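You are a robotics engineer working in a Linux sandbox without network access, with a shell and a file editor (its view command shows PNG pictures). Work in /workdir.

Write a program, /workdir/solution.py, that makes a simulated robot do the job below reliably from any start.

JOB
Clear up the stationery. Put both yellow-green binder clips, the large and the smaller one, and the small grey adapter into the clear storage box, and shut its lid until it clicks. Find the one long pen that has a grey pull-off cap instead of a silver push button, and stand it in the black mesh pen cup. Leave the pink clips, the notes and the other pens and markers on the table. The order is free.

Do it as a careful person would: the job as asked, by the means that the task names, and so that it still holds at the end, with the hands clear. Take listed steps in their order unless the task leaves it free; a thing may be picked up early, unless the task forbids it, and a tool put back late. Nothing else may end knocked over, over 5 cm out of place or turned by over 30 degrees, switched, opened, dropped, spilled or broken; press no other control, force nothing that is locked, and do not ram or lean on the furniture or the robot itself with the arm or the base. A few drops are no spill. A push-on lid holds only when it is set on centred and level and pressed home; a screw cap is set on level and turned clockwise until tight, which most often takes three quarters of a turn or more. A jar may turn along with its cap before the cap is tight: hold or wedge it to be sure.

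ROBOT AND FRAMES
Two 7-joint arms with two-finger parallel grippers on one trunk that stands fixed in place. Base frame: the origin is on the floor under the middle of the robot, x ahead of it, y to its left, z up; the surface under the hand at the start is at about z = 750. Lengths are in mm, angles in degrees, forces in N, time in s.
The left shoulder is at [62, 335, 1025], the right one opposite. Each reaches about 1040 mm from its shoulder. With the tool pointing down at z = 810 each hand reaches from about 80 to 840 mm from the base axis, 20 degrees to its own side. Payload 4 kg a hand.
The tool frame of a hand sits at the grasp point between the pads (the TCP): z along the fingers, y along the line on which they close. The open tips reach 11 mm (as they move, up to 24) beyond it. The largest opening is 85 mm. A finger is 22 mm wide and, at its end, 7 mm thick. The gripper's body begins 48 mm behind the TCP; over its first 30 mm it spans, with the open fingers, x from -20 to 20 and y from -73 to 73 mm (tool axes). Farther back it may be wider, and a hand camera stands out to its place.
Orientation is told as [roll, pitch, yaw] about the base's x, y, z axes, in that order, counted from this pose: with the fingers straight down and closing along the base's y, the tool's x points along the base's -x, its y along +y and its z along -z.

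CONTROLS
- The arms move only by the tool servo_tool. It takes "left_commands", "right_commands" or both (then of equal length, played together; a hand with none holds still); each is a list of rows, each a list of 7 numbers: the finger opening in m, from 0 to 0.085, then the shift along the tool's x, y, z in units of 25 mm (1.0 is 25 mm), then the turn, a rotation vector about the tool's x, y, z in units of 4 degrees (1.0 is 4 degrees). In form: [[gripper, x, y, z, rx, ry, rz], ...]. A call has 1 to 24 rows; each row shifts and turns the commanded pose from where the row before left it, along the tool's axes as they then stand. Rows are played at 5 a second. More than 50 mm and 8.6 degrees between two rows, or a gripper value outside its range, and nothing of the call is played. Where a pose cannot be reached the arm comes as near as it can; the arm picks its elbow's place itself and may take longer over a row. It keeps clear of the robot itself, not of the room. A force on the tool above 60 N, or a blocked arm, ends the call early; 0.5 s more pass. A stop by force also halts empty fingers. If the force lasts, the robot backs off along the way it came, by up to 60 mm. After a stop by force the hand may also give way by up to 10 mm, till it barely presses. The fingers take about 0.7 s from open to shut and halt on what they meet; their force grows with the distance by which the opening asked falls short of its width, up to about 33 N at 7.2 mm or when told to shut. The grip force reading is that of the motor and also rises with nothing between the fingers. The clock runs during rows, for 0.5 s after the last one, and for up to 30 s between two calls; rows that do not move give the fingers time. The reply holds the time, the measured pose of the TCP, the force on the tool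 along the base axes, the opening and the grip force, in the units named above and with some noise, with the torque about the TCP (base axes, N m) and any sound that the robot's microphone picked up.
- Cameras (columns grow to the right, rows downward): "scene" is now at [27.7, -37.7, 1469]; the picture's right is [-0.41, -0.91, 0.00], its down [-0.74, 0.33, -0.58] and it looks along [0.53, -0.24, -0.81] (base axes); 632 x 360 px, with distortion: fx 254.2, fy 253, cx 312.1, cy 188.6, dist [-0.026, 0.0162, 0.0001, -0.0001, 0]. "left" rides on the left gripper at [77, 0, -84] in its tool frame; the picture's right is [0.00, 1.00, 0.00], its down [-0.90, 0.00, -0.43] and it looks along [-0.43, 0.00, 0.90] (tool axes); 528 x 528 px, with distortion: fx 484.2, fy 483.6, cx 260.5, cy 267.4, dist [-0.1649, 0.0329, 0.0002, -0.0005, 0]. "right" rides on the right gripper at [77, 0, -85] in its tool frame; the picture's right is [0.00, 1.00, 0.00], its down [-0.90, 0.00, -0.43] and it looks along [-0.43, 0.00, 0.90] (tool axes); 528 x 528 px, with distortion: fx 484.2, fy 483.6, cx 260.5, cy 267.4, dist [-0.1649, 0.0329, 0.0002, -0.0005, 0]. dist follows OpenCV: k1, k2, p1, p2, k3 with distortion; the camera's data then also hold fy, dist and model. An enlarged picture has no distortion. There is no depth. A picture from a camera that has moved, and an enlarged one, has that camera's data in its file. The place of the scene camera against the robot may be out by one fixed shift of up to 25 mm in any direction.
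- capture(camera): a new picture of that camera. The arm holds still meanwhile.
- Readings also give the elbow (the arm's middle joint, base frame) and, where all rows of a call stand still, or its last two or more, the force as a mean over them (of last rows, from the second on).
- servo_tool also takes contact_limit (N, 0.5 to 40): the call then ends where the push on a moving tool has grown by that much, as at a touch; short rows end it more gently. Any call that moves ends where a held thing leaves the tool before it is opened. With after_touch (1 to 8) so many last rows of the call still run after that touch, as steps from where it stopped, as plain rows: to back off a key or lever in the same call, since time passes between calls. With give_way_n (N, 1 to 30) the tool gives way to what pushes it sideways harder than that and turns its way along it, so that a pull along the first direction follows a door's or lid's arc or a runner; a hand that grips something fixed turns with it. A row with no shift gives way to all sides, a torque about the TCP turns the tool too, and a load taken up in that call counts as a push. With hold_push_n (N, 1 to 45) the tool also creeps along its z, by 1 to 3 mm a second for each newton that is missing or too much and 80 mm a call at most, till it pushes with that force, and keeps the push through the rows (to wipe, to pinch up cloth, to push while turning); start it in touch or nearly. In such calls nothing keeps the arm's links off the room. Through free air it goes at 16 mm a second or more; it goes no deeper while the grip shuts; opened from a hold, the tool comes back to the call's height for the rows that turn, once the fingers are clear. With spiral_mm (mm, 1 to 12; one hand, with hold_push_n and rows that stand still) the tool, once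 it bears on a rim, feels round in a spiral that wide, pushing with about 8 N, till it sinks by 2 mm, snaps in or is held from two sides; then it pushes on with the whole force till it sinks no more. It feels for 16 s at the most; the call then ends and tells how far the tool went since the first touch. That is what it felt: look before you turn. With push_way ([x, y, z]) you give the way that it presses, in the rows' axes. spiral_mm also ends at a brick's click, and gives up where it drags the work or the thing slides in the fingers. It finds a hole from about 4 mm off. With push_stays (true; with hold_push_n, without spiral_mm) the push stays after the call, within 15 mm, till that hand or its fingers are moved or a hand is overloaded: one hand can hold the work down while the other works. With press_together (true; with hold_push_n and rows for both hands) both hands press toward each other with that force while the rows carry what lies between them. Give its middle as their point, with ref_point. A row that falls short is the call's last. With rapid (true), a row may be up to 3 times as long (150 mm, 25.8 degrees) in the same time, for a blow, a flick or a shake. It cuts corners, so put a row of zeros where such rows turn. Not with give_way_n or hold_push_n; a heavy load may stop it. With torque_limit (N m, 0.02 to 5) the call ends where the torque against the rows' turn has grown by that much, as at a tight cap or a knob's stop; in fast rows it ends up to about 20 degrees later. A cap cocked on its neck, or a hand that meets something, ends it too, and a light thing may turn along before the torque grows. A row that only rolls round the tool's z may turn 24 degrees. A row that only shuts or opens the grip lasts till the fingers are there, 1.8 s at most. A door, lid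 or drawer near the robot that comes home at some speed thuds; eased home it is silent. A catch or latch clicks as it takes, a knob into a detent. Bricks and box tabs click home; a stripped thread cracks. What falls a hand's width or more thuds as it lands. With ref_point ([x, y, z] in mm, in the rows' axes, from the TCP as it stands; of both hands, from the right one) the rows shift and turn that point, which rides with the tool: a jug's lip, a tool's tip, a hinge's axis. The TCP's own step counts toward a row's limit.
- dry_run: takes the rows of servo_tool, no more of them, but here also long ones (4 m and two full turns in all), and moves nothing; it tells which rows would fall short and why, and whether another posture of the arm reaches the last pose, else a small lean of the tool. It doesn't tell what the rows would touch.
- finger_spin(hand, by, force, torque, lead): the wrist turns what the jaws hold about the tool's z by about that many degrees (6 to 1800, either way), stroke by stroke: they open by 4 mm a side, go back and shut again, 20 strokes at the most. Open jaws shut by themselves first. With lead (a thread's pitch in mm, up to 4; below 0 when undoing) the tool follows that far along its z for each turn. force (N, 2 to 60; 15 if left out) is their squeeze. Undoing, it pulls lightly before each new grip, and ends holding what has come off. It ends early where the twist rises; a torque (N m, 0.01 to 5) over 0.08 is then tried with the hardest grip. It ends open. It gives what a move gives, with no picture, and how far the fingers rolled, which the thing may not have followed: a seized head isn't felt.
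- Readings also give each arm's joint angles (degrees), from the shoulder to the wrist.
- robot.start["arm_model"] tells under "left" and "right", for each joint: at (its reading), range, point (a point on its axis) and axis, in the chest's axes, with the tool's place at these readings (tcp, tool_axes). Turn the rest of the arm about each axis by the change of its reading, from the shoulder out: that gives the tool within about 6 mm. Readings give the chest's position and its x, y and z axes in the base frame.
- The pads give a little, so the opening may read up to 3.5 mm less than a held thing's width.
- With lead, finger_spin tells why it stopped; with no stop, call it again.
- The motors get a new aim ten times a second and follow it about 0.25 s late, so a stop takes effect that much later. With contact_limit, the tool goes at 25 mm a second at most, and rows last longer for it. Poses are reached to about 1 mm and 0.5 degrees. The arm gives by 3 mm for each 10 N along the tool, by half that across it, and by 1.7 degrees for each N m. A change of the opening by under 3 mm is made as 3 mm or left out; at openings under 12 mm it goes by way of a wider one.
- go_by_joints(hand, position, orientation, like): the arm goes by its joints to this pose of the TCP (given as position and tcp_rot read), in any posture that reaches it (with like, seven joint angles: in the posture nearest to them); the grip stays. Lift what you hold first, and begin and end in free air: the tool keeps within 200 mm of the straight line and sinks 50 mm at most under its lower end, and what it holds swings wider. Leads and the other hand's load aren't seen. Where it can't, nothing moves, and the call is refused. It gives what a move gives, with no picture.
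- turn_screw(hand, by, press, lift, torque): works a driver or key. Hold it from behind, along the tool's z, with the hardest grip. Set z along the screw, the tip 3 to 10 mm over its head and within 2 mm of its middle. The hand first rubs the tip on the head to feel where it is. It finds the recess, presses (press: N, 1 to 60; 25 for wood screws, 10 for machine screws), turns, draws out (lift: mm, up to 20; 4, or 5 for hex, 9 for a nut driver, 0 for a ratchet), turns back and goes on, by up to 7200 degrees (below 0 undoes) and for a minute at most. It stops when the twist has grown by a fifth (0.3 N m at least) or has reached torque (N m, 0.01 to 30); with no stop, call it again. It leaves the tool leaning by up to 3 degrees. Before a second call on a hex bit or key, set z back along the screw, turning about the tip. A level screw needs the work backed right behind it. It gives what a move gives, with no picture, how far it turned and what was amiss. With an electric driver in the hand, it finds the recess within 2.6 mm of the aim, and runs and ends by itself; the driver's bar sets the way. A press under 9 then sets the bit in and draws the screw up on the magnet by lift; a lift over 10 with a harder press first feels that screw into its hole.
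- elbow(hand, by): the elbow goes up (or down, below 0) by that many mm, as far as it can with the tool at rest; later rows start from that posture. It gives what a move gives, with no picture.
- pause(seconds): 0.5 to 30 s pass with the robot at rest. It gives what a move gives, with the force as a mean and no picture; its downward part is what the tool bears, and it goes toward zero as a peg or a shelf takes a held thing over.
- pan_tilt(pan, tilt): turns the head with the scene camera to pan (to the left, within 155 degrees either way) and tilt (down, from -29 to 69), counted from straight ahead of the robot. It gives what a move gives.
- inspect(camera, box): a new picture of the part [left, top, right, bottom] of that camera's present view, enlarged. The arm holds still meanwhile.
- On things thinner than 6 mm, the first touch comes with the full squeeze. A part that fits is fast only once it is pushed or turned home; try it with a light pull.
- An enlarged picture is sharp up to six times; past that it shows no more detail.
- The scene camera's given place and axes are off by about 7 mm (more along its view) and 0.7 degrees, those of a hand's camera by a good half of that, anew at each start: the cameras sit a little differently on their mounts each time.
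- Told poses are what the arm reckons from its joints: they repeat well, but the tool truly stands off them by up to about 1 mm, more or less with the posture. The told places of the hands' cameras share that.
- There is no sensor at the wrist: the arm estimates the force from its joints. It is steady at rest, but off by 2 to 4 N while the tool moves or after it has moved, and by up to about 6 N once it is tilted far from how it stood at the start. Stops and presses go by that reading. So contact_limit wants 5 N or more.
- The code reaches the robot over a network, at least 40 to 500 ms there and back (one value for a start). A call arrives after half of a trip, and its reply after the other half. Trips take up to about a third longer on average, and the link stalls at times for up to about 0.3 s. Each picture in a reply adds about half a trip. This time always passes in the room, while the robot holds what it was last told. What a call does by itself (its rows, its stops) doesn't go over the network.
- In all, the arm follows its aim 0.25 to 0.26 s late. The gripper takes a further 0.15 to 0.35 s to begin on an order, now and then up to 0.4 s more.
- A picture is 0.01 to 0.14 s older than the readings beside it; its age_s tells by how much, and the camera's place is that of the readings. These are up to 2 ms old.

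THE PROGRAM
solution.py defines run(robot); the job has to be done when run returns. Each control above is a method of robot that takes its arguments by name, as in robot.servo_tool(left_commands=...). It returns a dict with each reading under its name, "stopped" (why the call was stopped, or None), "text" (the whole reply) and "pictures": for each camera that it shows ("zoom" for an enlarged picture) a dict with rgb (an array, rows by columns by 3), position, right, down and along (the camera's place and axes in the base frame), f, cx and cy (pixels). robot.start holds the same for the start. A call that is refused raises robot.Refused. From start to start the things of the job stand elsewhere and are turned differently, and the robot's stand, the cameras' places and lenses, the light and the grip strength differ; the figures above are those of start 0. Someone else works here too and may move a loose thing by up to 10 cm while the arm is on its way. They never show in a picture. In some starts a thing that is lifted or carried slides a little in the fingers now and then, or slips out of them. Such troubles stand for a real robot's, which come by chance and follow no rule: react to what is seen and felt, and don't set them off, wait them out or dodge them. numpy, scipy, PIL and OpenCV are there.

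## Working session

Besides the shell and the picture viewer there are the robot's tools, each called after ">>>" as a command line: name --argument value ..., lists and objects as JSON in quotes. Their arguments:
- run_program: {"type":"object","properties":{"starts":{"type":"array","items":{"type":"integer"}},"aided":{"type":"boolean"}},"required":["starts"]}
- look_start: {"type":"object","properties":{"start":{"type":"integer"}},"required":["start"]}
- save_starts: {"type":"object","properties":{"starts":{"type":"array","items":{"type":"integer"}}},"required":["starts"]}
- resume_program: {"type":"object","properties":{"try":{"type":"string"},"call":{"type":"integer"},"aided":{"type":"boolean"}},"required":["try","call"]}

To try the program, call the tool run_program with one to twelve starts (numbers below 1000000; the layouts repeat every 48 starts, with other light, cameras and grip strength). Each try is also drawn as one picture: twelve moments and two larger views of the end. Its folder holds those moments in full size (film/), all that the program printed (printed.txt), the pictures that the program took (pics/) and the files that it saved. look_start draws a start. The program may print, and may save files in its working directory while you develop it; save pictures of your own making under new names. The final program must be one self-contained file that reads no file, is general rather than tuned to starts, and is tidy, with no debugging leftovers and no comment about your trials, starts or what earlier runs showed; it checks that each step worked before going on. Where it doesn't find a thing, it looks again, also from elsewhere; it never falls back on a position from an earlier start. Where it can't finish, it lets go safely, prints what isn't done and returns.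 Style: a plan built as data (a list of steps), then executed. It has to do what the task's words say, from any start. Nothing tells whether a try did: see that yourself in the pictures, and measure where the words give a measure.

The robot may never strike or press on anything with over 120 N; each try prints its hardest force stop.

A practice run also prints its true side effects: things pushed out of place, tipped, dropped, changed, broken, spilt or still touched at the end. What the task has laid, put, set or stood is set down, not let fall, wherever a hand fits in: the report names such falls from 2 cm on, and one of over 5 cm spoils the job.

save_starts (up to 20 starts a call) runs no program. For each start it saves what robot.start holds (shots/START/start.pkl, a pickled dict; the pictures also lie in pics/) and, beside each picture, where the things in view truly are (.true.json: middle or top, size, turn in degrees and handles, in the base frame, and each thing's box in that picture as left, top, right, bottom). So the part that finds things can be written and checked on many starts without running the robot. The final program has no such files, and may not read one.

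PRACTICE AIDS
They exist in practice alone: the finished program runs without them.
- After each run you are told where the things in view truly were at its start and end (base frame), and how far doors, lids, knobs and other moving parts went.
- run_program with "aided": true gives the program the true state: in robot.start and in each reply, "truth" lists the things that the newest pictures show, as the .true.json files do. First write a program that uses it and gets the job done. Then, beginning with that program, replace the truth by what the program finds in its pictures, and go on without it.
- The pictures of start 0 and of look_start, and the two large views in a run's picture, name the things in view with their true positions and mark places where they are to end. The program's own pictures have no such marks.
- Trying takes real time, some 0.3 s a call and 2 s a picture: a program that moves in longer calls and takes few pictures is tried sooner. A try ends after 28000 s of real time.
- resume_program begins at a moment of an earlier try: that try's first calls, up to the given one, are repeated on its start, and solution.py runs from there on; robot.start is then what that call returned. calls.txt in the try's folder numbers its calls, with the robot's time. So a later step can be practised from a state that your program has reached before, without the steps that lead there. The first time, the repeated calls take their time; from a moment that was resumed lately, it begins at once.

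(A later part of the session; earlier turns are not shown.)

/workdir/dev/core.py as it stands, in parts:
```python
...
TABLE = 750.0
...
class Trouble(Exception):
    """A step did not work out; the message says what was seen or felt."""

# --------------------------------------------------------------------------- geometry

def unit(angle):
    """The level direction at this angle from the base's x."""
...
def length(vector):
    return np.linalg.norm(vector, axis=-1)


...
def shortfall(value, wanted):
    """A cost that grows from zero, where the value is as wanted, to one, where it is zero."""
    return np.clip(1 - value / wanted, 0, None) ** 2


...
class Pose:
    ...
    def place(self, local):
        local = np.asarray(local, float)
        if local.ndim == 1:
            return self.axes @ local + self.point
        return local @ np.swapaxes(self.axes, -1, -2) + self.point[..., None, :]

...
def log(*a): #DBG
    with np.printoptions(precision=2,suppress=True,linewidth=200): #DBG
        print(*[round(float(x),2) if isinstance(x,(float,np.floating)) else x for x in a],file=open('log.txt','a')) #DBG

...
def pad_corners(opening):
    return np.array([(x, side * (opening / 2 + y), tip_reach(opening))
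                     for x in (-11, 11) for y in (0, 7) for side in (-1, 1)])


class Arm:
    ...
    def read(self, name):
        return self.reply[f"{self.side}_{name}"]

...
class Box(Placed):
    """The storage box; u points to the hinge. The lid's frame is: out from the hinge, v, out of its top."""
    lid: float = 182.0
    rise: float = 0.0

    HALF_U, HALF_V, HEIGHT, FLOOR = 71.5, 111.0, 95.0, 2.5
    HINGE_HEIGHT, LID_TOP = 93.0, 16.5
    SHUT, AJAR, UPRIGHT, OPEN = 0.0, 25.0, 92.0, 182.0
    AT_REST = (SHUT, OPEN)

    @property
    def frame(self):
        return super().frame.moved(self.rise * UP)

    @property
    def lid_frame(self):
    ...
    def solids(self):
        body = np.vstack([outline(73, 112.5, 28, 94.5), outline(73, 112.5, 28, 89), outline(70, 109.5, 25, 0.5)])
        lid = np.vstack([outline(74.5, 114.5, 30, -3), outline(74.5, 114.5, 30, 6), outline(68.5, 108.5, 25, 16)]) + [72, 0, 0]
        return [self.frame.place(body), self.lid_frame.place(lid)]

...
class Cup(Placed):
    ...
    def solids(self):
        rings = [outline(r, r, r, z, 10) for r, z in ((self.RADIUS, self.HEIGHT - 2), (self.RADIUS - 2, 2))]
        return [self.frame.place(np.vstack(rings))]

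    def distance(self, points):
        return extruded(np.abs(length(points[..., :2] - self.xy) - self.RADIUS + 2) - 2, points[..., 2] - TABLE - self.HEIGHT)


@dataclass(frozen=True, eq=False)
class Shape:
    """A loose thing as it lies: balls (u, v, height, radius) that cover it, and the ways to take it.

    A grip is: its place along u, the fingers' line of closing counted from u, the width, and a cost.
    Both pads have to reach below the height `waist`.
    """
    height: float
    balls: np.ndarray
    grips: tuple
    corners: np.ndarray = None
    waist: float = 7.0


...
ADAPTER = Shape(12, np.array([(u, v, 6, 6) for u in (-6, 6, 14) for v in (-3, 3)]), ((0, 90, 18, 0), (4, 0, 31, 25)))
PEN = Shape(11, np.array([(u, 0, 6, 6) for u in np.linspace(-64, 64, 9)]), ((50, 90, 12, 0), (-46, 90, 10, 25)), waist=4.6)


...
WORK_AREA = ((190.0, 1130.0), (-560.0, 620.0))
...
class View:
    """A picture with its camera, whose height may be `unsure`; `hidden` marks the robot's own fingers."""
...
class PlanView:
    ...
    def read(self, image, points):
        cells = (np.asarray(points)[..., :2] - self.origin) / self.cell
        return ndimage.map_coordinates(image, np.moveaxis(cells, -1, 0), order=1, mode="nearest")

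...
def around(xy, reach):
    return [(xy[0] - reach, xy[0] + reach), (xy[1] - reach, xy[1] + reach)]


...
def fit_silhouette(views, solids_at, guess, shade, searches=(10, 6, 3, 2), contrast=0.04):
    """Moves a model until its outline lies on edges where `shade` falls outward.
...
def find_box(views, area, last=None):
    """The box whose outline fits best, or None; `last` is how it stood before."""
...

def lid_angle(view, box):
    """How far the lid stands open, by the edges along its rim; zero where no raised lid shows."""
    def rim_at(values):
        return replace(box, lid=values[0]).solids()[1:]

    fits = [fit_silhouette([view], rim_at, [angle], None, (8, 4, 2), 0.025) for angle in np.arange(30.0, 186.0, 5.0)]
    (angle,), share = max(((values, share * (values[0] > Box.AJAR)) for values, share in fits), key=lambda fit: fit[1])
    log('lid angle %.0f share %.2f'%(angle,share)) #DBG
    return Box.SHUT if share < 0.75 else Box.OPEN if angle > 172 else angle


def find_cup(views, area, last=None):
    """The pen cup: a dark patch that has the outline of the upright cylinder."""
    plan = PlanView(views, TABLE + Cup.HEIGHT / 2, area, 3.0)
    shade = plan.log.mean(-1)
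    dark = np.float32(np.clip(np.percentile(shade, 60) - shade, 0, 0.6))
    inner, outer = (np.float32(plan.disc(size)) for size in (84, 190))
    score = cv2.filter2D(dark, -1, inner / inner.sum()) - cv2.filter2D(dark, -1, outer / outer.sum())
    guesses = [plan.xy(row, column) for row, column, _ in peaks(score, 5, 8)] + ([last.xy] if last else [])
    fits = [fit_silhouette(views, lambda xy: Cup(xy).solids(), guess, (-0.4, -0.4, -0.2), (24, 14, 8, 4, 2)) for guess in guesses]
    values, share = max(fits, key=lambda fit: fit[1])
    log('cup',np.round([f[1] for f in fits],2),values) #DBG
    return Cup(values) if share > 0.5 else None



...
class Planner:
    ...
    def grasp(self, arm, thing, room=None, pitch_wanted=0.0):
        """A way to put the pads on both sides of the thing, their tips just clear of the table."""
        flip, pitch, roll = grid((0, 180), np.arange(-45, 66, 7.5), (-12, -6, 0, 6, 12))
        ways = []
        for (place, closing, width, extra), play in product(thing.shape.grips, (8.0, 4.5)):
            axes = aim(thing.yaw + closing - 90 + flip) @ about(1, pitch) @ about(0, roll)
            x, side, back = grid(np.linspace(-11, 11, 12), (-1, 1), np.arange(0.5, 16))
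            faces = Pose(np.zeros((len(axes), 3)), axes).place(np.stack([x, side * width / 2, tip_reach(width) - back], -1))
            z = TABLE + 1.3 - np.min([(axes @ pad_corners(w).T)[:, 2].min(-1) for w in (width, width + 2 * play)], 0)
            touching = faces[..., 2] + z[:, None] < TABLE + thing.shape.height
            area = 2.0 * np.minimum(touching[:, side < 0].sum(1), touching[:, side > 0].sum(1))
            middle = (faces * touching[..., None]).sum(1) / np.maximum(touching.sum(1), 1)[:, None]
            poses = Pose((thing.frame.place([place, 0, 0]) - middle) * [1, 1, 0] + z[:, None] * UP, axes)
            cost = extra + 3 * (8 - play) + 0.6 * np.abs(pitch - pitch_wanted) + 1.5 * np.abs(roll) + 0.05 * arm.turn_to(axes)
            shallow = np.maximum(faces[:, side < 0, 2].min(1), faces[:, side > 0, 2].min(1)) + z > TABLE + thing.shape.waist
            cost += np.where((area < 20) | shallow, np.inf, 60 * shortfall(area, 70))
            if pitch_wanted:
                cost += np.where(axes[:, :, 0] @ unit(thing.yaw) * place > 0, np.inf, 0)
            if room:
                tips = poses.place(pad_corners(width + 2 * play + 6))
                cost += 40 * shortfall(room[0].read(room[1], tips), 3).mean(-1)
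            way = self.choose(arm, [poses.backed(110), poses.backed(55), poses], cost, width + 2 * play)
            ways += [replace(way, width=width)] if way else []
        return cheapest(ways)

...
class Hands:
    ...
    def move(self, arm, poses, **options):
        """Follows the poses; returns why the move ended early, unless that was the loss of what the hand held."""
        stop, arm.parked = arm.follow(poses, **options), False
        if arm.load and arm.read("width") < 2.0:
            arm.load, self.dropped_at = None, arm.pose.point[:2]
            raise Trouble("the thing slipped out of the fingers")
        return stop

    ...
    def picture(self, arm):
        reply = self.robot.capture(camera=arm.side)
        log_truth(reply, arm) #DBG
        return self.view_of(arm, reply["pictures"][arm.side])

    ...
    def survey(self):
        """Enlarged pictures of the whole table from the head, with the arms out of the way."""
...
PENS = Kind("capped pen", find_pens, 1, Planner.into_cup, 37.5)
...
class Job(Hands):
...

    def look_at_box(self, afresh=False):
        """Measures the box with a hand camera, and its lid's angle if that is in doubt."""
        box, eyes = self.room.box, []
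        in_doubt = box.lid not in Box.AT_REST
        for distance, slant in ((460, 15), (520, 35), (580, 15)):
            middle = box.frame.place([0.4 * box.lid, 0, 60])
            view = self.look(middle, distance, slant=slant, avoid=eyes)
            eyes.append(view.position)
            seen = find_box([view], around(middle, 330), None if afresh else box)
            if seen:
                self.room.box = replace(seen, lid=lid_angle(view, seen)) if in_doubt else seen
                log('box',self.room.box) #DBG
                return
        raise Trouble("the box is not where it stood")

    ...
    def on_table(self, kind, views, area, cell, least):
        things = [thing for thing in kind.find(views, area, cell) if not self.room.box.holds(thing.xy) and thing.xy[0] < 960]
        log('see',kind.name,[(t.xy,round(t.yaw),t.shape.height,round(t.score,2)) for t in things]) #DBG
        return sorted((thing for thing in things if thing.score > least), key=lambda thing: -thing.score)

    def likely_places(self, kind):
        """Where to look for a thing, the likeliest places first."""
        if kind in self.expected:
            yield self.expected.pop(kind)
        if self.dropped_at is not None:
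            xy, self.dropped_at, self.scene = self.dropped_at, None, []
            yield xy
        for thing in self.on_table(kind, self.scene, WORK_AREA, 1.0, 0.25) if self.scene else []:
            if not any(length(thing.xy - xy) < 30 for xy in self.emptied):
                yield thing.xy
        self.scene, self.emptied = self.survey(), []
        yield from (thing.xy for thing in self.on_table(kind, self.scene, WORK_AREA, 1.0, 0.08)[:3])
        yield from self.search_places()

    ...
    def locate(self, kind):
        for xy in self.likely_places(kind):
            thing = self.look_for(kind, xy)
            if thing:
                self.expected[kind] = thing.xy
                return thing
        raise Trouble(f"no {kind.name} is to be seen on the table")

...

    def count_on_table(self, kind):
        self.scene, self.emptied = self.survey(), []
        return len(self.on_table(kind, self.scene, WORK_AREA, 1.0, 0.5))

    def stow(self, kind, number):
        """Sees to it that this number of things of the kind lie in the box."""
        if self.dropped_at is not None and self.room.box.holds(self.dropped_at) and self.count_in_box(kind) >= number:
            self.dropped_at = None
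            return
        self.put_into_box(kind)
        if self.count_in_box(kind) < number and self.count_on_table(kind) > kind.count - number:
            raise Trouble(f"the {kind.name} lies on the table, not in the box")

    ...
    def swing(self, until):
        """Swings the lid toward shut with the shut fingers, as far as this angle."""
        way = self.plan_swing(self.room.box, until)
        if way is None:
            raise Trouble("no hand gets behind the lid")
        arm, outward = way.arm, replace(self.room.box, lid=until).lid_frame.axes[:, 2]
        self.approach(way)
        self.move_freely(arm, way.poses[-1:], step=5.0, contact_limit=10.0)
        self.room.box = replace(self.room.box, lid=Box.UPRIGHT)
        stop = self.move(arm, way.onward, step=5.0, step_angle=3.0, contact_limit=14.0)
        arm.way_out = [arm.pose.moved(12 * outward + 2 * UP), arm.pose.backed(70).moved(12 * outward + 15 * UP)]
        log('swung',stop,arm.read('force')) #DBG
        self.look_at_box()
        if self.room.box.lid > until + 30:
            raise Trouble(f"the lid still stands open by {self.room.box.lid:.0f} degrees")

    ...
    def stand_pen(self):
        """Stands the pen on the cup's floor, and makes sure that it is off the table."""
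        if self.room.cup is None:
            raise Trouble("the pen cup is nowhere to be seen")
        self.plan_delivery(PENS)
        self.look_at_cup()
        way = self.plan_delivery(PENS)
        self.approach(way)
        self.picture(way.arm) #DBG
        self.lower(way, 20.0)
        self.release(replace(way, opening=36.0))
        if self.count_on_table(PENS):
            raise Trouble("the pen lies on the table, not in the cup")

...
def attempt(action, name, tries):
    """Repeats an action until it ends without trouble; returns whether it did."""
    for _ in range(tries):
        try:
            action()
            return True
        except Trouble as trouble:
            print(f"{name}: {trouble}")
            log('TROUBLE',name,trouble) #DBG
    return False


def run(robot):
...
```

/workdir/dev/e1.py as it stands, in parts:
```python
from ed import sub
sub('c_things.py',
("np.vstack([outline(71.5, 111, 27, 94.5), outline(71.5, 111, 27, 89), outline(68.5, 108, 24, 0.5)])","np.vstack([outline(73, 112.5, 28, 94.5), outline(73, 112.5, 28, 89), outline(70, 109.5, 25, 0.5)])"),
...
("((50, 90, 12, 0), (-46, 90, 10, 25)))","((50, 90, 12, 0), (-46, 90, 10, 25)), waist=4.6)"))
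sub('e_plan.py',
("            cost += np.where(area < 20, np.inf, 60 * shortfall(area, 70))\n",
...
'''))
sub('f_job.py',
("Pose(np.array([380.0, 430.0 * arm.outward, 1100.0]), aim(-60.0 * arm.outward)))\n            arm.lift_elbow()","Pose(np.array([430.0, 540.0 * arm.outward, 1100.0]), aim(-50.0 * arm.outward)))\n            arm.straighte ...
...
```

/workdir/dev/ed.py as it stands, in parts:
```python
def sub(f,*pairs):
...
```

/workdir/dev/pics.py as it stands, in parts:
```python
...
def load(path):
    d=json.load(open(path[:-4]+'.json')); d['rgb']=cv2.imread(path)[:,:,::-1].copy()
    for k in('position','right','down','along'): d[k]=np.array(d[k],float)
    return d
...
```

```bash
cd /workdir/dev && python - <<'E'
from ed import sub
sub('c_things.py',
("""    Both pads have to reach below the height `waist`.
""","""    The fingers' tips stay `gap` over the table, and both pads have to reach below the height `waist`.
"""),
("""    waist: float = 7.0
""","""    gap: float = 1.3
    waist: float = 7.0
"""),
("""((50, 90, 12, 0), (-46, 90, 10, 25)), waist=4.6)""","""((50, 90, 12, 0), (-46, 90, 10, 25)),
            gap=0.2, waist=3.4)"""),
("""points[..., 2] - TABLE - self.HEIGHT)
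""","""points[..., 2] - TABLE - self.HEIGHT)

    def in_front_of(self, xy, eye):
        \"\"\"Whether the eye sees this place of the table through the cup or through a pen that stands in it.\"\"\"
        sight = xy + (eye[:2] - xy) * np.linspace(0, 150, 16)[:, None] / (eye[2] - TABLE)
        return length(sight - self.xy).min() < self.RADIUS + 30
"""))
sub('e_plan.py',
("""            z = TABLE + 1.3 - np.min([(axes @ pad_corners(w).T)[:, 2].min(-1) for w in (width, width + 2 * play)], 0)
""","""            tips = np.min([(axes @ pad_corners(w).T)[:, 2].min(-1) for w in (width, width + 2 * play)], 0)
            z = TABLE + thing.shape.gap - tips
"""),
("""                tips = poses.place(pad_corners(width + 2 * play + 6))
                cost += 40 * shortfall(room[0].read(room[1], tips), 3).mean(-1)
""","""                cost += 40 * shortfall(room[0].read(room[1], poses.place(pad_corners(width + 2 * play + 6))), 3).mean(-1)
"""))
sub('d_vision.py',
(("def lid_angle(view, box):","def find_cup("),'''def lid_angle(view, box, expected):
    """How far the lid stands open, by the edges along its rim; zero where no raised lid shows."""
    def rim_at(values):
        return replace(box, lid=values[0]).solids()[1:]

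    fits = [fit_silhouette([view], rim_at, [angle], None, (8, 4, 2), 0.025) for angle in np.arange(Box.FALLS, 186.0, 5.0)]
    merit, angle = max(((share + 0.2 * (abs(angle - expected) < 10)) * (angle > Box.FALLS - 10), angle) for (angle,), share in fits)
    log('lid angle %.0f merit %.2f expected %.0f'%(angle,merit,expected)) #DBG
    return Box.SHUT if merit < 0.75 else Box.OPEN if angle > 172 else angle


'''))
sub('c_things.py',("SHUT, AJAR, UPRIGHT, OPEN = 0.0, 25.0, 92.0, 182.0","SHUT, AJAR, FALLS, UPRIGHT, OPEN = 0.0, 25.0, 55.0, 92.0, 182.0"))
sub('f_job.py',
("""    def look_at_box(self, afresh=False):
        \"\"\"Measures the box with a hand camera, and its lid's angle if that is in doubt.\"\"\"
""","""    def look_at_box(self, afresh=False, lid=None):
        \"\"\"Measures the box with a hand camera, and its lid's angle if that is in doubt; `lid` is the likeliest one.\"\"\"
"""),
("lid_angle(view, seen))","lid_angle(view, seen, lid or box.lid))"),
("""        log('swung',stop,arm.read('force')) #DBG
        self.look_at_box()
""","""        log('swung',stop,arm.read('force')) #DBG
        self.look_at_box(lid=until)
"""),
("""        stop = self.move(arm, way.onward, step=5.0, step_angle=3.0, contact_limit=14.0)
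""","""        self.move(arm, way.onward, step=5.0, step_angle=3.0, contact_limit=14.0)
"""),
("log('swung',stop,","log('swung',"),
("""        self.scene, self.emptied = self.survey(), []
        return len(self.on_table(kind, self.scene, WORK_AREA, 1.0, 0.5))
""","""        self.scene, self.emptied = self.survey(), []
        return len(self.on_table(kind, self.scene, WORK_AREA, 1.0, 0.5))
"""),
("""        if self.count_on_table(PENS):
""","""        if not all(self.room.cup.in_front_of(pen.xy, self.scene[0].position) for pen in self.left_on_table(PENS)):
"""),
("""    def count_on_table(self, kind):
        self.scene, self.emptied = self.survey(), []
        return len(self.on_table(kind, self.scene, WORK_AREA, 1.0, 0.5))
""","""    def left_on_table(self, kind):
        self.scene, self.emptied = self.survey(), []
        return self.on_table(kind, self.scene, WORK_AREA, 1.0, 0.5)
"""),
("self.count_on_table(kind) > kind.count - number","len(self.left_on_table(kind)) > kind.count - number"),
("""        self.picture(way.arm) #DBG
""",""),
("""        raise Trouble(f"no {kind.name} is to be seen on the table")""","""        raise Missing(f"no {kind.name} is to be seen on the table")"""),
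("""            log('TROUBLE',name,trouble) #DBG
""","""            log('TROUBLE',name,trouble) #DBG
            if isinstance(trouble, Missing):
                break
"""))
sub('a_base.py',("""

# --------------------------------------------------------------------------- geometry""","""

class Missing(Trouble):
    \"\"\"A search of the whole table did not bring the thing to light.\"\"\"


# --------------------------------------------------------------------------- geometry"""))
E
./build.sh && cat > t16.py <<'E'
import core,glob,re,sys,time
from core import *
from pics import load
msgs=[]; core.log=lambda *a:msgs.append(a)
# lid angle on saved pictures: find the picture that follows each swing
for d in sorted(glob.glob('../runs/01[234]_*')):
    L=open(d+'/log.txt').read()
    if 'lid angle' not in L or '013_start55' in d: continue
    t=np.array(re.findall(r'TRUTH \S* storage box \[([^\]]*)\]',L)[-1].split(),float)
    a,b=[float(re.search('== STEP %s\D*([0-9.]+)'%s,L)[1]) for s in('swing','press')]
    calls={int(l.split()[0]):float(l.split()[1]) for l in open(d+'/calls.txt') if 'capture' in l}
    fs=sorted(glob.glob(d+'/pics/*t.png'))
    import json
    out=[]
    for f in fs:
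        p=load(f)
        if length(p['position']-[*t[:2],810])<380 or p['position'][2]<1100: continue
        v=View(p); bx=find_box([v],around(t[:2],330),Box(t[:2],t[3],92.))
        if bx is None or bx.lid==182: continue
        lid_angle(v,bx,92.); out.append(f[-13:-4]+' '+msgs[-1][0][10:-12])
    print(d[8:],out,flush=True)
E
timeout 550 python t16.py
```

```text
012_start16 ['120_right 183 merit 0.82', '/139_left 100 merit 0.50']
012_start2 ['144_right 100 merit 0.20']
012_start3 ['/000_left 100 merit 0.20', '134_right 86 merit 0.38']
012_start4 ['000_right 178 merit 0.85', '016_right 180 merit 0.92', '/136_left 52 merit 0.60']
012_start5 ['/138_left 88 merit 0.57']
012_start6 ['/139_left 77 merit 0.26']
012_start7 ['016_right 184 merit 0.81', '141_right 101 merit 0.56']
012_start8 ['/000_left 48 merit 0.78', '019_right 188 merit 0.91', '/136_left 99 merit 0.20']
013_start58 ['/138_left 91 merit 0.47']
013_start59 ['017_right 178 merit 0.76', '/137_left 98 merit 0.20']
013_start60 ['/000_left 184 merit 0.70', '000_right 179 merit 0.71', '016_right 177 merit 0.93', '/123_left 183 merit 0.96', '/140_left 100 merit 0.54']
013_start61 ['/140_left 89 merit 0.45']
013_start62 ['118_right 182 merit 0.85', '/137_left 96 merit 0.50']
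013_start63 ['/000_left 100 merit 0.20', '000_right 182 merit 0.82', '125_right 182 merit 1.00', '142_right 97 merit 0.39']
013_start65 ['016_right 179 merit 0.99', '114_right 179 merit 0.83', '131_right 100 merit 0.20']
013_start66 []
013_start67 ['/138_left 88 merit 0.54']
014_start55 ['019_right 182 merit 0.92', '119_right 178 merit 0.75', '136_right 96 merit 0.69']
014_start68 ['137_right 89 merit 0.51']
014_start69 ['000_right 179 merit 0.76', '119_right 179 merit 0.89', '136_right 100 merit 0.20']
014_start70 ['000_right 100 merit 0.20', '017_right 180 merit 0.97', '127_right 180 merit 0.99', '/158_left 84 merit 1.01', '172_right 93 merit 1.16', '/202_left 100 merit 0.20']
014_start71 ['138_right 86 merit 0.51']
014_start72 ['/136_left 115 merit 0.30']
014_start74 ['/154_left 51 merit 0.50']
014_start75 ['/000_left 100 merit 0.20', '/136_left 100 merit 0.20']
014_start76 ['/016_left 180 merit 0.89', '/136_left 94 merit 0.45']
014_start77 ['/155_left 99 merit 0.20']/workdir/dev/t16.py:10: SyntaxWarning: invalid escape sequence '\D'
  a,b=[float(re.search('== STEP %s\D*([0-9.]+)'%s,L)[1]) for s in('swing','press')]
```

>>> run_program --starts '[96,97,98,99,100,101,102,103,104,105]'

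```text
start 96: the program ran to its end; ended at 335 s after 150 calls; force stops 0; side effects: none; picture: runs/016_start96/film.png
truly, at the start (base frame, mm): large binder clip middle [332.0, -43.0, 754.0], turned 98.0 degrees; storage box middle [717.0, -109.0, 798.0], turned 41.0 degrees; medium binder clip middle [421.0, -16.0, 753.0], turned -85.0 degrees; adapter middle [294.0, -317.0, 756.0], turned -141.0 degrees; storage box lid middle [826.0, -14.0, 827.0], turned to 182.3 degrees (shut 0.0, open 182.0); capped pen middle [420.0, -185.0, 755.0], turned 0.0 degrees; pen cup middle [317.0, 80.0, 799.0], turned -150.0 degrees; medium green clip jaw middle [421.0, -17.0, 756.0], turned to -0.0 degrees (shut 0.0, open 36.0); upper large green clip handle middle [327.0, -13.0, 754.0], turned to -0.0 degrees (shut 0.0, open 162.0); large green clip jaw middle [331.0, -41.0, 758.0], turned to -0.0 degrees (shut 0.0, open 36.0); lower large green clip handle middle [327.0, -13.0, 752.0], turned to -0.0 degrees (shut 0.0, open 162.0); upper medium green clip handle middle [423.0, -40.0, 754.0], turned to -0.0 degrees (shut 0.0, open 163.0); lower medium green clip handle middle [423.0, -40.0, 751.0], turned to -0.0 degrees (shut 0.0, open 163.0)
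truly, at the end (base frame, mm): storage box middle [718.0, -111.0, 798.0], turned 41.0 degrees; adapter middle [744.0, -165.0, 759.0], turned -138.0 degrees; storage box lid middle [716.0, -112.0, 855.0], turned to -0.0 degrees (shut 0.0, open 182.0); capped pen middle [320.0, 78.0, 819.0], turned -166.0 degrees; pen cup middle [317.0, 80.0, 799.0], turned -150.0 degrees; phone middle [590.0, -382.0, 754.0], turned 84.0 degrees; black pen refill middle [610.0, 331.0, 753.0], slid to -0.0 (shut 0.0, open 7.0)
truly, parts that move: storage box lid turns from 0 (shut) to 182 (open) degrees: 182.3 at the start, -0 to 182.3 on the way, -0 at the end; medium green clip jaw turns from 0 (shut) to 36 (open) degrees: -0 at the start, -0 to -0 on the way, -0 at the end; upper large green clip handle turns from 0 (shut) to 162 (open) degrees: -0 at the start, -0 to -0 on the way, -0 at the end; large green clip jaw turns from 0 (shut) to 36 (open) degrees: -0 at the start, -0 to -0 on the way, -0 at the end; lower large green clip handle turns from 0 (shut) to 162 (open) degrees: -0 at the start, -0 to -0 on the way, -0 at the end; upper medium green clip handle turns from 0 (shut) to 163 (open) degrees: -0 at the start, -0 to -0 on the way, -0 at the end; lower medium green clip handle turns from 0 (shut) to 163 (open) degrees: -0 at the start, -0 to -0 on the way, -0 at the end; black pen refill slides from 0 (shut) to 7 (open) mm: -0 at the start, -0 to -0 on the way, -0 at the end
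Done.

start 97: the program ran to its end; ended at 289 s after 150 calls; force stops 0; side effects: none; picture: runs/016_start97/film.png
truly, at the start (base frame, mm): large binder clip middle [400.0, 199.0, 754.0], turned -53.0 degrees; storage box middle [637.0, -93.0, 798.0], turned 114.0 degrees; medium binder clip middle [404.0, -237.0, 753.0], turned -78.0 degrees; adapter middle [331.0, -32.0, 756.0], turned 22.0 degrees; storage box lid middle [577.0, 39.0, 827.0], turned to 182.3 degrees (shut 0.0, open 182.0); capped pen middle [470.0, -235.0, 755.0], turned 0.0 degrees; pen cup middle [388.0, 101.0, 799.0], turned 84.0 degrees; large green clip jaw middle [401.0, 198.0, 758.0], turned to -0.0 degrees (shut 0.0, open 36.0); upper large green clip handle middle [418.0, 175.0, 754.0], turned to -0.0 degrees (shut 0.0, open 162.0); lower large green clip handle middle [418.0, 176.0, 752.0], turned to -0.0 degrees (shut 0.0, open 162.0); medium green clip jaw middle [404.0, -238.0, 756.0], turned to -0.0 degrees (shut 0.0, open 36.0); pen cap middle [471.0, -179.0, 755.0], turned 0.0 degrees; upper medium green clip handle middle [409.0, -260.0, 754.0], turned to -0.0 degrees (shut 0.0, open 163.0); black pen button middle [622.0, 78.0, 756.0], slid to -0.0 (shut 0.0, open 7.0); memo note middle [646.0, 195.0, 750.0], its own corners [[678.0, 152.0, 750.0], [690.0, 227.0, 750.0], [614.0, 239.0, 750.0], [603.0, 164.0, 750.0]], 100% lying open; small pink clip jaw middle [654.0, 246.0, 755.0], turned to -0.0 degrees (shut 0.0, open 36.0)
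truly, at the end (base frame, mm): large binder clip middle [691.0, -67.0, 757.0], turned -20.0 degrees; storage box middle [637.0, -94.0, 798.0], turned 114.0 degrees; adapter middle [599.0, -72.0, 759.0], turned 115.0 degrees; storage box lid middle [638.0, -96.0, 855.0], turned to -0.0 degrees (shut 0.0, open 182.0); capped pen middle [385.0, 99.0, 819.0], turned -159.0 degrees; pen cup middle [388.0, 101.0, 799.0], turned 84.0 degrees; phone middle [640.0, -432.0, 754.0], turned 84.0 degrees
truly, parts that move: storage box lid turns from 0 (shut) to 182 (open) degrees: 182.3 at the start, -0 to 182.3 on the way, -0 at the end; large green clip jaw turns from 0 (shut) to 36 (open) degrees: -0 at the start, -0 to -0 on the way, -0 at the end; upper large green clip handle turns from 0 (shut) to 162 (open) degrees: -0 at the start, -0 to -0 on the way, -0 at the end; lower large green clip handle turns from 0 (shut) to 162 (open) degrees: -0 at the start, -0 to -0 on the way, -0 at the end; medium green clip jaw turns from 0 (shut) to 36 (open) degrees: -0 at the start, -0 to -0 on the way, -0 at the end; upper medium green clip handle turns from 0 (shut) to 163 (open) degrees: -0 at the start, -0 to -0 on the way, -0 at the end; black pen button slides from 0 (shut) to 7 (open) mm: -0 at the start, -0 to -0 on the way, -0 at the end; small pink clip jaw turns from 0 (shut) to 36 (open) degrees: -0 at the start, -0 to -0 on the way, -0 at the end
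Done.

start 98: the program ran to its end; ended at 257 s after 146 calls; force stops 0; side effects: none; picture: runs/016_start98/film.png
truly, at the start (base frame, mm): large binder clip middle [340.0, -4.0, 754.0], turned 117.0 degrees; storage box middle [845.0, -58.0, 798.0], turned -109.0 degrees; medium binder clip middle [488.0, 136.0, 753.0], turned -90.0 degrees; adapter middle [445.0, 55.0, 756.0], turned 31.0 degrees; storage box lid middle [797.0, -195.0, 827.0], turned to 182.3 degrees (shut 0.0, open 182.0); capped pen middle [470.0, -185.0, 755.0], turned 0.0 degrees; pen cup middle [558.0, 455.0, 799.0], turned 47.0 degrees; medium green clip jaw middle [488.0, 135.0, 756.0], turned to -0.0 degrees (shut 0.0, open 36.0); upper medium green clip handle middle [488.0, 112.0, 754.0], turned to -0.0 degrees (shut 0.0, open 163.0); lower medium green clip handle middle [488.0, 112.0, 751.0], turned to -0.0 degrees (shut 0.0, open 163.0); upper large green clip handle middle [326.0, 23.0, 754.0], turned to -0.0 degrees (shut 0.0, open 162.0); lower large green clip handle middle [326.0, 23.0, 752.0], turned to -0.0 degrees (shut 0.0, open 162.0); large green clip jaw middle [340.0, -3.0, 758.0], turned to -0.0 degrees (shut 0.0, open 36.0); black pen button middle [622.0, 128.0, 756.0], slid to -0.0 (shut 0.0, open 7.0); memo note middle [646.0, 245.0, 750.0], its own corners [[678.0, 202.0, 750.0], [689.0, 277.0, 750.0], [614.0, 289.0, 750.0], [603.0, 214.0, 750.0]], 100% lying open; memo note middle [657.0, 143.0, 750.0], its own corners [[638.0, 93.0, 750.0], [707.0, 124.0, 750.0], [677.0, 193.0, 750.0], [607.0, 163.0, 750.0]], 100% lying open
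truly, at the end (base frame, mm): large binder clip middle [881.0, -34.0, 757.0], turned 26.0 degrees; storage box middle [845.0, -57.0, 798.0], turned -110.0 degrees; medium binder clip middle [850.0, -27.0, 756.0], turned -159.0 degrees; adapter middle [838.0, -86.0, 759.0], turned 61.0 degrees; storage box lid middle [846.0, -55.0, 855.0], turned to -0.0 degrees (shut 0.0, open 182.0); capped pen middle [553.0, 451.0, 819.0], turned -97.0 degrees; pen cup middle [558.0, 455.0, 799.0], turned 47.0 degrees; pen cap middle [552.0, 450.0, 875.0], turned -97.0 degrees; phone middle [640.0, -382.0, 754.0], turned 84.0 degrees
truly, parts that move: storage box lid turns from 0 (shut) to 182 (open) degrees: 182.3 at the start, -0 to 182.3 on the way, -0 at the end; medium green clip jaw turns from 0 (shut) to 36 (open) degrees: -0 at the start, -0 to -0 on the way, -0 at the end; upper medium green clip handle turns from 0 (shut) to 163 (open) degrees: -0 at the start, -0 to -0 on the way, -0 at the end; lower medium green clip handle turns from 0 (shut) to 163 (open) degrees: -0 at the start, -0 to -0 on the way, -0 at the end; upper large green clip handle turns from 0 (shut) to 162 (open) degrees: -0 at the start, -0 to -0 on the way, -0 at the end; lower large green clip handle turns from 0 (shut) to 162 (open) degrees: -0 at the start, -0 to -0 on the way, -0 at the end; large green clip jaw turns from 0 (shut) to 36 (open) degrees: -0 at the start, -0 to -0 on the way, -0 at the end; black pen button slides from 0 (shut) to 7 (open) mm: -0 at the start, -0 to -0 on the way, -0 at the end
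Done.

start 99: the program ran to its end; ended at 270 s after 155 calls; force stops 0; side effects: none; picture: runs/016_start99/film.png
truly, at the start (base frame, mm): large binder clip middle [523.0, -72.0, 754.0], turned 160.0 degrees; storage box middle [691.0, -137.0, 798.0], turned -130.0 degrees; medium binder clip middle [427.0, 46.0, 753.0], turned 91.0 degrees; adapter middle [472.0, -174.0, 756.0], turned 68.0 degrees; storage box lid middle [598.0, -249.0, 827.0], turned to 182.3 degrees (shut 0.0, open 182.0); capped pen middle [520.0, -185.0, 755.0], turned 0.0 degrees; pen cup middle [471.0, 435.0, 799.0], turned -64.0 degrees; upper medium green clip handle middle [427.0, 70.0, 754.0], turned to -0.0 degrees (shut 0.0, open 163.0); lower medium green clip handle middle [427.0, 70.0, 751.0], turned to -0.0 degrees (shut 0.0, open 163.0); medium green clip jaw middle [427.0, 47.0, 756.0], turned to -0.0 degrees (shut 0.0, open 36.0); upper large green clip handle middle [495.0, -62.0, 754.0], turned to -0.0 degrees (shut 0.0, open 162.0); lower large green clip handle middle [495.0, -62.0, 752.0], turned to -0.0 degrees (shut 0.0, open 162.0); large green clip jaw middle [522.0, -71.0, 758.0], turned to -0.0 degrees (shut 0.0, open 36.0); black pen button middle [672.0, 128.0, 756.0], slid to -0.0 (shut 0.0, open 7.0); pen cap middle [521.0, -129.0, 755.0], turned 0.0 degrees; memo note middle [707.0, 143.0, 750.0], its own corners [[688.0, 93.0, 750.0], [758.0, 124.0, 750.0], [727.0, 193.0, 750.0], [657.0, 163.0, 750.0]], 100% lying open
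truly, at the end (base frame, mm): storage box middle [692.0, -135.0, 798.0], turned -129.0 degrees; adapter middle [742.0, -130.0, 761.0], turned 139.0 degrees; storage box lid middle [694.0, -134.0, 855.0], turned to -0.0 degrees (shut 0.0, open 182.0); capped pen middle [479.0, 431.0, 819.0], turned -5.0 degrees; pen cup middle [471.0, 435.0, 799.0], turned -64.0 degrees; pen cap middle [480.0, 430.0, 875.0], turned -5.0 degrees
truly, parts that move: storage box lid turns from 0 (shut) to 182 (open) degrees: 182.3 at the start, -0 to 182.3 on the way, -0 at the end; upper medium green clip handle turns from 0 (shut) to 163 (open) degrees: -0 at the start, -0 to -0 on the way, -0 at the end; lower medium green clip handle turns from 0 (shut) to 163 (open) degrees: -0 at the start, -0 to -0 on the way, -0 at the end; medium green clip jaw turns from 0 (shut) to 36 (open) degrees: -0 at the start, -0 to -0 on the way, -0 at the end; upper large green clip handle turns from 0 (shut) to 162 (open) degrees: -0 at the start, -0 to -0 on the way, -0 at the end; lower large green clip handle turns from 0 (shut) to 162 (open) degrees: -0 at the start, -0 to -0 on the way, -0 at the end; large green clip jaw turns from 0 (shut) to 36 (open) degrees: -0 at the start, -0 to -0 on the way, -0 at the end; black pen button slides from 0 (shut) to 7 (open) mm: -0 at the start, -0 to -0 on the way, -0 at the end
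Done.

start 100: the program ran to its end; ended at 278 s after 151 calls; force stops 0; side effects: none; picture: runs/016_start100/film.png
truly, at the start (base frame, mm): large binder clip middle [497.0, 52.0, 754.0], turned -97.0 degrees; storage box middle [776.0, -176.0, 798.0], turned 93.0 degrees; medium binder clip middle [589.0, 49.0, 753.0], turned 2.0 degrees; adapter middle [648.0, -288.0, 756.0], turned -74.0 degrees; storage box lid middle [768.0, -31.0, 827.0], turned to 182.3 degrees (shut 0.0, open 182.0); capped pen middle [520.0, -235.0, 755.0], turned 0.0 degrees; pen cup middle [515.0, 202.0, 799.0], turned 153.0 degrees; pen cap middle [521.0, -179.0, 755.0], turned 0.0 degrees
truly, at the end (base frame, mm): storage box middle [777.0, -177.0, 798.0], turned 93.0 degrees; adapter middle [777.0, -131.0, 759.0], turned -87.0 degrees; storage box lid middle [777.0, -179.0, 855.0], turned to -0.0 degrees (shut 0.0, open 182.0); capped pen middle [514.0, 200.0, 819.0], turned -127.0 degrees; pen cup middle [515.0, 202.0, 799.0], turned 153.0 degrees; pen cap middle [513.0, 199.0, 875.0], turned -127.0 degrees; phone middle [690.0, -432.0, 754.0], turned 84.0 degrees
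truly, parts that move: storage box lid turns from 0 (shut) to 182 (open) degrees: 182.3 at the start, -0 to 182.3 on the way, -0 at the end; large green clip jaw turns from 0 (shut) to 36 (open) degrees: -0 at the start, -0 to -0 on the way, -0 at the end; upper large green clip handle turns from 0 (shut) to 162 (open) degrees: -0 at the start, -0 to -0 on the way, -0 at the end; lower large green clip handle turns from 0 (shut) to 162 (open) degrees: -0 at the start, -0 to -0 on the way, -0 at the end; medium green clip jaw turns from 0 (shut) to 36 (open) degrees: -0 at the start, -0 to -0 on the way, -0 at the end; upper medium green clip handle turns from 0 (shut) to 163 (open) degrees: -0 at the start, -0 to -0 on the way, -0 at the end; lower medium green clip handle turns from 0 (shut) to 163 (open) degrees: -0 at the start, -0 to -0 on the way, -0 at the end; black pen button slides from 0 (shut) to 7 (open) mm: -0 at the start, -0 to -0 on the way, -0 at the end
Done.

start 101: the program ran to its end; ended at 297 s after 152 calls; force stops 0; side effects: none; picture: runs/016_start101/film.png
truly, at the start (base frame, mm): large binder clip middle [542.0, 139.0, 754.0], turned -76.0 degrees; storage box middle [834.0, -176.0, 798.0], turned 67.0 degrees; medium binder clip middle [647.0, 157.0, 753.0], turned -82.0 degrees; adapter middle [375.0, -186.0, 756.0], turned -46.0 degrees; storage box lid middle [892.0, -43.0, 827.0], turned to 182.3 degrees (shut 0.0, open 182.0); capped pen middle [520.0, -185.0, 755.0], turned 0.0 degrees; pen cup middle [589.0, 421.0, 799.0], turned 42.0 degrees; large green clip jaw middle [542.0, 137.0, 758.0], turned to -0.0 degrees (shut 0.0, open 36.0); upper large green clip handle middle [549.0, 109.0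, 754.0], turned to -0.0 degrees (shut 0.0, open 162.0); lower large green clip handle middle [549.0, 110.0, 752.0], turned to -0.0 degrees (shut 0.0, open 162.0); medium green clip jaw middle [647.0, 156.0, 756.0], turned to -0.0 degrees (shut 0.0, open 36.0); upper medium green clip handle middle [650.0, 133.0, 754.0], turned to -0.0 degrees (shut 0.0, open 163.0); lower medium green clip handle middle [650.0, 134.0, 751.0], turned to -0.0 degrees (shut 0.0, open 163.0); black pen button middle [672.0, 128.0, 756.0], slid to -0.0 (shut 0.0, open 7.0); pen cap middle [521.0, -129.0, 755.0], turned 0.0 degrees
truly, at the end (base frame, mm): storage box middle [836.0, -179.0, 798.0], turned 67.0 degrees; adapter middle [819.0, -208.0, 759.0], turned -112.0 degrees; storage box lid middle [835.0, -181.0, 855.0], turned to -0.0 degrees (shut 0.0, open 182.0); capped pen middle [592.0, 424.0, 819.0], turned -104.0 degrees; pen cup middle [589.0, 421.0, 799.0], turned 42.0 degrees; pen cap middle [592.0, 422.0, 875.0], turned -104.0 degrees
truly, parts that move: storage box lid turns from 0 (shut) to 182 (open) degrees: 182.3 at the start, -0 to 182.3 on the way, -0 at the end; large green clip jaw turns from 0 (shut) to 36 (open) degrees: -0 at the start, -0 to -0 on the way, -0 at the end; upper large green clip handle turns from 0 (shut) to 162 (open) degrees: -0 at the start, -0 to -0 on the way, -0 at the end; lower large green clip handle turns from 0 (shut) to 162 (open) degrees: -0 at the start, -0 to -0 on the way, -0 at the end; medium green clip jaw turns from 0 (shut) to 36 (open) degrees: -0 at the start, -0 to -0 on the way, -0 at the end; upper medium green clip handle turns from 0 (shut) to 163 (open) degrees: -0 at the start, -0 to -0 on the way, -0 at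 the end; lower medium green clip handle turns from 0 (shut) to 163 (open) degrees: -0 at the start, -0 to -0 on the way, -0 at the end; black pen button slides from 0 (shut) to 7 (open) mm: -0 at the start, -0 to -0 on the way, -0 at the end
Done.

start 102: the program ran to its end; ended at 289 s after 152 calls; force stops 0; side effects: none; picture: runs/016_start102/film.png
truly, at the start (base frame, mm): large binder clip middle [397.0, 65.0, 754.0], turned 20.0 degrees; storage box middle [823.0, -123.0, 798.0], turned 38.0 degrees; medium binder clip middle [346.0, -176.0, 753.0], turned -89.0 degrees; adapter middle [622.0, -179.0, 756.0], turned 31.0 degrees; storage box lid middle [937.0, -34.0, 827.0], turned to 182.3 degrees (shut 0.0, open 182.0); capped pen middle [470.0, -235.0, 755.0], turned 0.0 degrees; pen cup middle [416.0, 313.0, 799.0], turned -122.0 degrees; pen cap middle [471.0, -179.0, 755.0], turned 0.0 degrees; medium green clip jaw middle [346.0, -177.0, 756.0], turned to -0.0 degrees (shut 0.0, open 36.0); upper medium green clip handle middle [347.0, -200.0, 754.0], turned to -0.0 degrees (shut 0.0, open 163.0); upper large green clip handle middle [425.0, 75.0, 754.0], turned to -0.0 degrees (shut 0.0, open 162.0); large green clip jaw middle [398.0, 65.0, 758.0], turned to -0.0 degrees (shut 0.0, open 36.0); lower large green clip handle middle [425.0, 75.0, 752.0], turned to -0.0 degrees (shut 0.0, open 162.0); black pen button middle [622.0, 78.0, 756.0], slid to -0.0 (shut 0.0, open 7.0); memo note middle [646.0, 195.0, 750.0], its own corners [[678.0, 152.0, 750.0], [690.0, 227.0, 750.0], [614.0, 239.0, 750.0], [603.0, 164.0, 750.0]], 100% lying open; memo note middle [657.0, 93.0, 750.0], its own corners [[638.0, 43.0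, 750.0], [708.0, 74.0, 750.0], [677.0, 143.0, 750.0], [607.0, 113.0, 750.0]], 100% lying open
truly, at the end (base frame, mm): storage box middle [824.0, -126.0, 798.0], turned 38.0 degrees; adapter middle [893.0, -148.0, 759.0], turned 83.0 degrees; storage box lid middle [822.0, -127.0, 855.0], turned to -0.0 degrees (shut 0.0, open 182.0); capped pen middle [418.0, 315.0, 819.0], turned -127.0 degrees; pen cup middle [416.0, 313.0, 799.0], turned -122.0 degrees; pen cap middle [417.0, 314.0, 875.0], turned -127.0 degrees; phone middle [640.0, -432.0, 754.0], turned 84.0 degrees
truly, parts that move: storage box lid turns from 0 (shut) to 182 (open) degrees: 182.3 at the start, -0 to 182.3 on the way, -0 at the end; medium green clip jaw turns from 0 (shut) to 36 (open) degrees: -0 at the start, -0 to -0 on the way, -0 at the end; upper medium green clip handle turns from 0 (shut) to 163 (open) degrees: -0 at the start, -0 to -0 on the way, -0 at the end; upper large green clip handle turns from 0 (shut) to 162 (open) degrees: -0 at the start, -0 to -0 on the way, -0 at the end; large green clip jaw turns from 0 (shut) to 36 (open) degrees: -0 at the start, -0 to -0 on the way, -0 at the end; lower large green clip handle turns from 0 (shut) to 162 (open) degrees: -0 at the start, -0 to -0 on the way, -0 at the end; black pen button slides from 0 (shut) to 7 (open) mm: -0 at the start, -0 to -0 on the way, -0 at the end; lower medium green clip handle turns from 0 (shut) to 163 (open) degrees: -0 at the start, -0 to -0 on the way, -0 at the end
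Done.

start 103: the program ran to its end; ended at 330 s after 156 calls; force stops 0; side effects: none; picture: runs/016_start103/film.png
truly, at the start (base frame, mm): large binder clip middle [504.0, -162.0, 754.0], turned 97.0 degrees; storage box middle [775.0, -155.0, 798.0], turned 152.0 degrees; medium binder clip middle [447.0, -300.0, 753.0], turned 112.0 degrees; adapter middle [495.0, -398.0, 756.0], turned 78.0 degrees; storage box lid middle [646.0, -87.0, 827.0], turned to 182.3 degrees (shut 0.0, open 182.0); capped pen middle [520.0, -285.0, 755.0], turned 0.0 degrees; pen cup middle [485.0, 367.0, 799.0], turned -119.0 degrees; medium green clip jaw middle [446.0, -300.0, 756.0], turned to -0.0 degrees (shut 0.0, open 36.0); upper medium green clip handle middle [438.0, -279.0, 754.0], turned to -0.0 degrees (shut 0.0, open 163.0); lower medium green clip handle middle [438.0, -279.0, 751.0], turned to -0.0 degrees (shut 0.0, open 163.0); pen cap middle [521.0, -229.0, 755.0], turned 0.0 degrees
truly, at the end (base frame, mm): storage box middle [777.0, -155.0, 798.0], turned 152.0 degrees; adapter middle [774.0, -190.0, 762.0], turned 7.0 degrees; storage box lid middle [779.0, -156.0, 855.0], turned to -0.0 degrees (shut 0.0, open 182.0); capped pen middle [491.0, 363.0, 819.0], turned -106.0 degrees; pen cup middle [485.0, 367.0, 799.0], turned -119.0 degrees; pen cap middle [491.0, 362.0, 875.0], turned -106.0 degrees; phone middle [690.0, -482.0, 754.0], turned 84.0 degrees
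truly, parts that move: storage box lid turns from 0 (shut) to 182 (open) degrees: 182.3 at the start, -0 to 182.3 on the way, -0 at the end; medium green clip jaw turns from 0 (shut) to 36 (open) degrees: -0 at the start, -0 to -0 on the way, -0 at the end; upper medium green clip handle turns from 0 (shut) to 163 (open) degrees: -0 at the start, -0 to -0 on the way, -0 at the end; lower medium green clip handle turns from 0 (shut) to 163 (open) degrees: -0 at the start, -0 to -0 on the way, -0 at the end; large green clip jaw turns from 0 (shut) to 36 (open) degrees: -0 at the start, -0 to -0 on the way, -0 at the end; upper large green clip handle turns from 0 (shut) to 162 (open) degrees: -0 at the start, -0 to -0 on the way, -0 at the end; lower large green clip handle turns from 0 (shut) to 162 (open) degrees: -0 at the start, -0 to -0 on the way, -0 at the end; black pen button slides from 0 (shut) to 7 (open) mm: -0 at the start, -0 to -0 on the way, -0 at the end
Done.

start 104: the program ran to its end; ended at 317 s after 166 calls; force stops 0; side effects: none; picture: runs/016_start104/film.png
truly, at the start (base frame, mm): large binder clip middle [412.0, 73.0, 754.0], turned 81.0 degrees; storage box middle [811.0, -255.0, 798.0], turned 30.0 degrees; medium binder clip middle [333.0, 23.0, 753.0], turned 148.0 degrees; adapter middle [584.0, -378.0, 756.0], turned 7.0 degrees; storage box lid middle [937.0, -183.0, 827.0], turned to 182.3 degrees (shut 0.0, open 182.0); capped pen middle [470.0, -285.0, 755.0], turned 0.0 degrees; pen cup middle [445.0, 336.0, 799.0], turned -136.0 degrees; pen cap middle [471.0, -229.0, 755.0], turned 0.0 degrees; large green clip jaw middle [412.0, 75.0, 758.0], turned to -0.0 degrees (shut 0.0, open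 36.0); medium green clip jaw middle [332.0, 24.0, 756.0], turned to -0.0 degrees (shut 0.0, open 36.0); upper large green clip handle middle [417.0, 103.0, 754.0], turned to -0.0 degrees (shut 0.0, open 162.0); upper medium green clip handle middle [313.0, 36.0, 753.0], turned to -0.0 degrees (shut 0.0, open 163.0); lower large green clip handle middle [417.0, 103.0, 752.0], turned to -0.0 degrees (shut 0.0, open 162.0); lower medium green clip handle middle [313.0, 36.0, 751.0], turned to -0.0 degrees (shut 0.0, open 163.0)
truly, at the end (base frame, mm): storage box middle [811.0, -257.0, 798.0], turned 29.0 degrees; adapter middle [856.0, -268.0, 759.0], turned 27.0 degrees; storage box lid middle [809.0, -258.0, 855.0], turned to -0.0 degrees (shut 0.0, open 182.0); capped pen middle [444.0, 337.0, 819.0], turned 108.0 degrees; pen cup middle [445.0, 336.0, 799.0], turned -136.0 degrees; pen cap middle [444.0, 339.0, 875.0], turned 108.0 degrees; phone middle [640.0, -482.0, 754.0], turned 84.0 degrees
truly, parts that move: storage box lid turns from 0 (shut) to 182 (open) degrees: 182.3 at the start, -0 to 182.3 on the way, -0 at the end; large green clip jaw turns from 0 (shut) to 36 (open) degrees: -0 at the start, -0 to -0 on the way, -0 at the end; medium green clip jaw turns from 0 (shut) to 36 (open) degrees: -0 at the start, -0 to -0 on the way, -0 at the end; upper large green clip handle turns from 0 (shut) to 162 (open) degrees: -0 at the start, -0 to -0 on the way, -0 at the end; upper medium green clip handle turns from 0 (shut) to 163 (open) degrees: -0 at the start, -0 to -0 on the way, -0 at the end; lower large green clip handle turns from 0 (shut) to 162 (open) degrees: -0 at the start, -0 to -0 on the way, -0 at the end; lower medium green clip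 handle turns from 0 (shut) to 163 (open) degrees: -0 at the start, -0 to -0 on the way, -0 at the end; black pen button slides from 0 (shut) to 7 (open) mm: -0 at the start, -0 to -0 on the way, -0 at the end
stand the capped pen in the cup: the thing slipped out of the fingers
Done.

start 105: the program ran to its end; ended at 343 s after 166 calls; force stops 0; side effects: none; picture: runs/016_start105/film.png
truly, at the start (base frame, mm): large binder clip middle [730.0, -8.0, 754.0], turned -115.0 degrees; storage box middle [621.0, -130.0, 798.0], turned 0.0 degrees; medium binder clip middle [484.0, 48.0, 753.0], turned 122.0 degrees; adapter middle [653.0, -292.0, 756.0], turned -18.0 degrees; storage box lid middle [766.0, -130.0, 827.0], turned to 182.3 degrees (shut 0.0, open 182.0); capped pen middle [470.0, -235.0, 755.0], turned 0.0 degrees; pen cup middle [547.0, 328.0, 799.0], turned -69.0 degrees; upper medium green clip handle middle [471.0, 68.0, 754.0], turned to -0.0 degrees (shut 0.0, open 163.0); lower medium green clip handle middle [471.0, 68.0, 751.0], turned to -0.0 degrees (shut 0.0, open 163.0); medium green clip jaw middle [483.0, 49.0, 756.0], turned to -0.0 degrees (shut 0.0, open 36.0)
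truly, at the end (base frame, mm): storage box middle [622.0, -132.0, 798.0], turned -1.0 degrees; adapter middle [622.0, -102.0, 759.0], turned -61.0 degrees; storage box lid middle [620.0, -132.0, 855.0], turned to -0.0 degrees (shut 0.0, open 182.0); capped pen middle [540.0, 318.0, 819.0], turned -94.0 degrees; pen cup middle [547.0, 328.0, 799.0], turned -69.0 degrees; pen cap middle [540.0, 317.0, 875.0], turned -94.0 degrees; phone middle [640.0, -432.0, 754.0], turned 84.0 degrees
truly, parts that move: storage box lid turns from 0 (shut) to 182 (open) degrees: 182.3 at the start, -0 to 182.3 on the way, -0 at the end; upper medium green clip handle turns from 0 (shut) to 163 (open) degrees: -0 at the start, -0 to -0 on the way, -0 at the end; lower medium green clip handle turns from 0 (shut) to 163 (open) degrees: -0 at the start, -0 to -0 on the way, -0 at the end; medium green clip jaw turns from 0 (shut) to 36 (open) degrees: -0 at the start, -0 to -0 on the way, -0 at the end; upper large green clip handle turns from 0 (shut) to 162 (open) degrees: -0 at the start, -0 to -0 on the way, -0 at the end; large green clip jaw turns from 0 (shut) to 36 (open) degrees: -0 at the start, -0 to -0 on the way, -0 at the end; lower large green clip handle turns from 0 (shut) to 162 (open) degrees: -0 at the start, -0 to -0 on the way, -0 at the end; black pen button slides from 0 (shut) to 7 (open) mm: -0 at the start, -0 to -0 on the way, -0 at the end
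Done.
```

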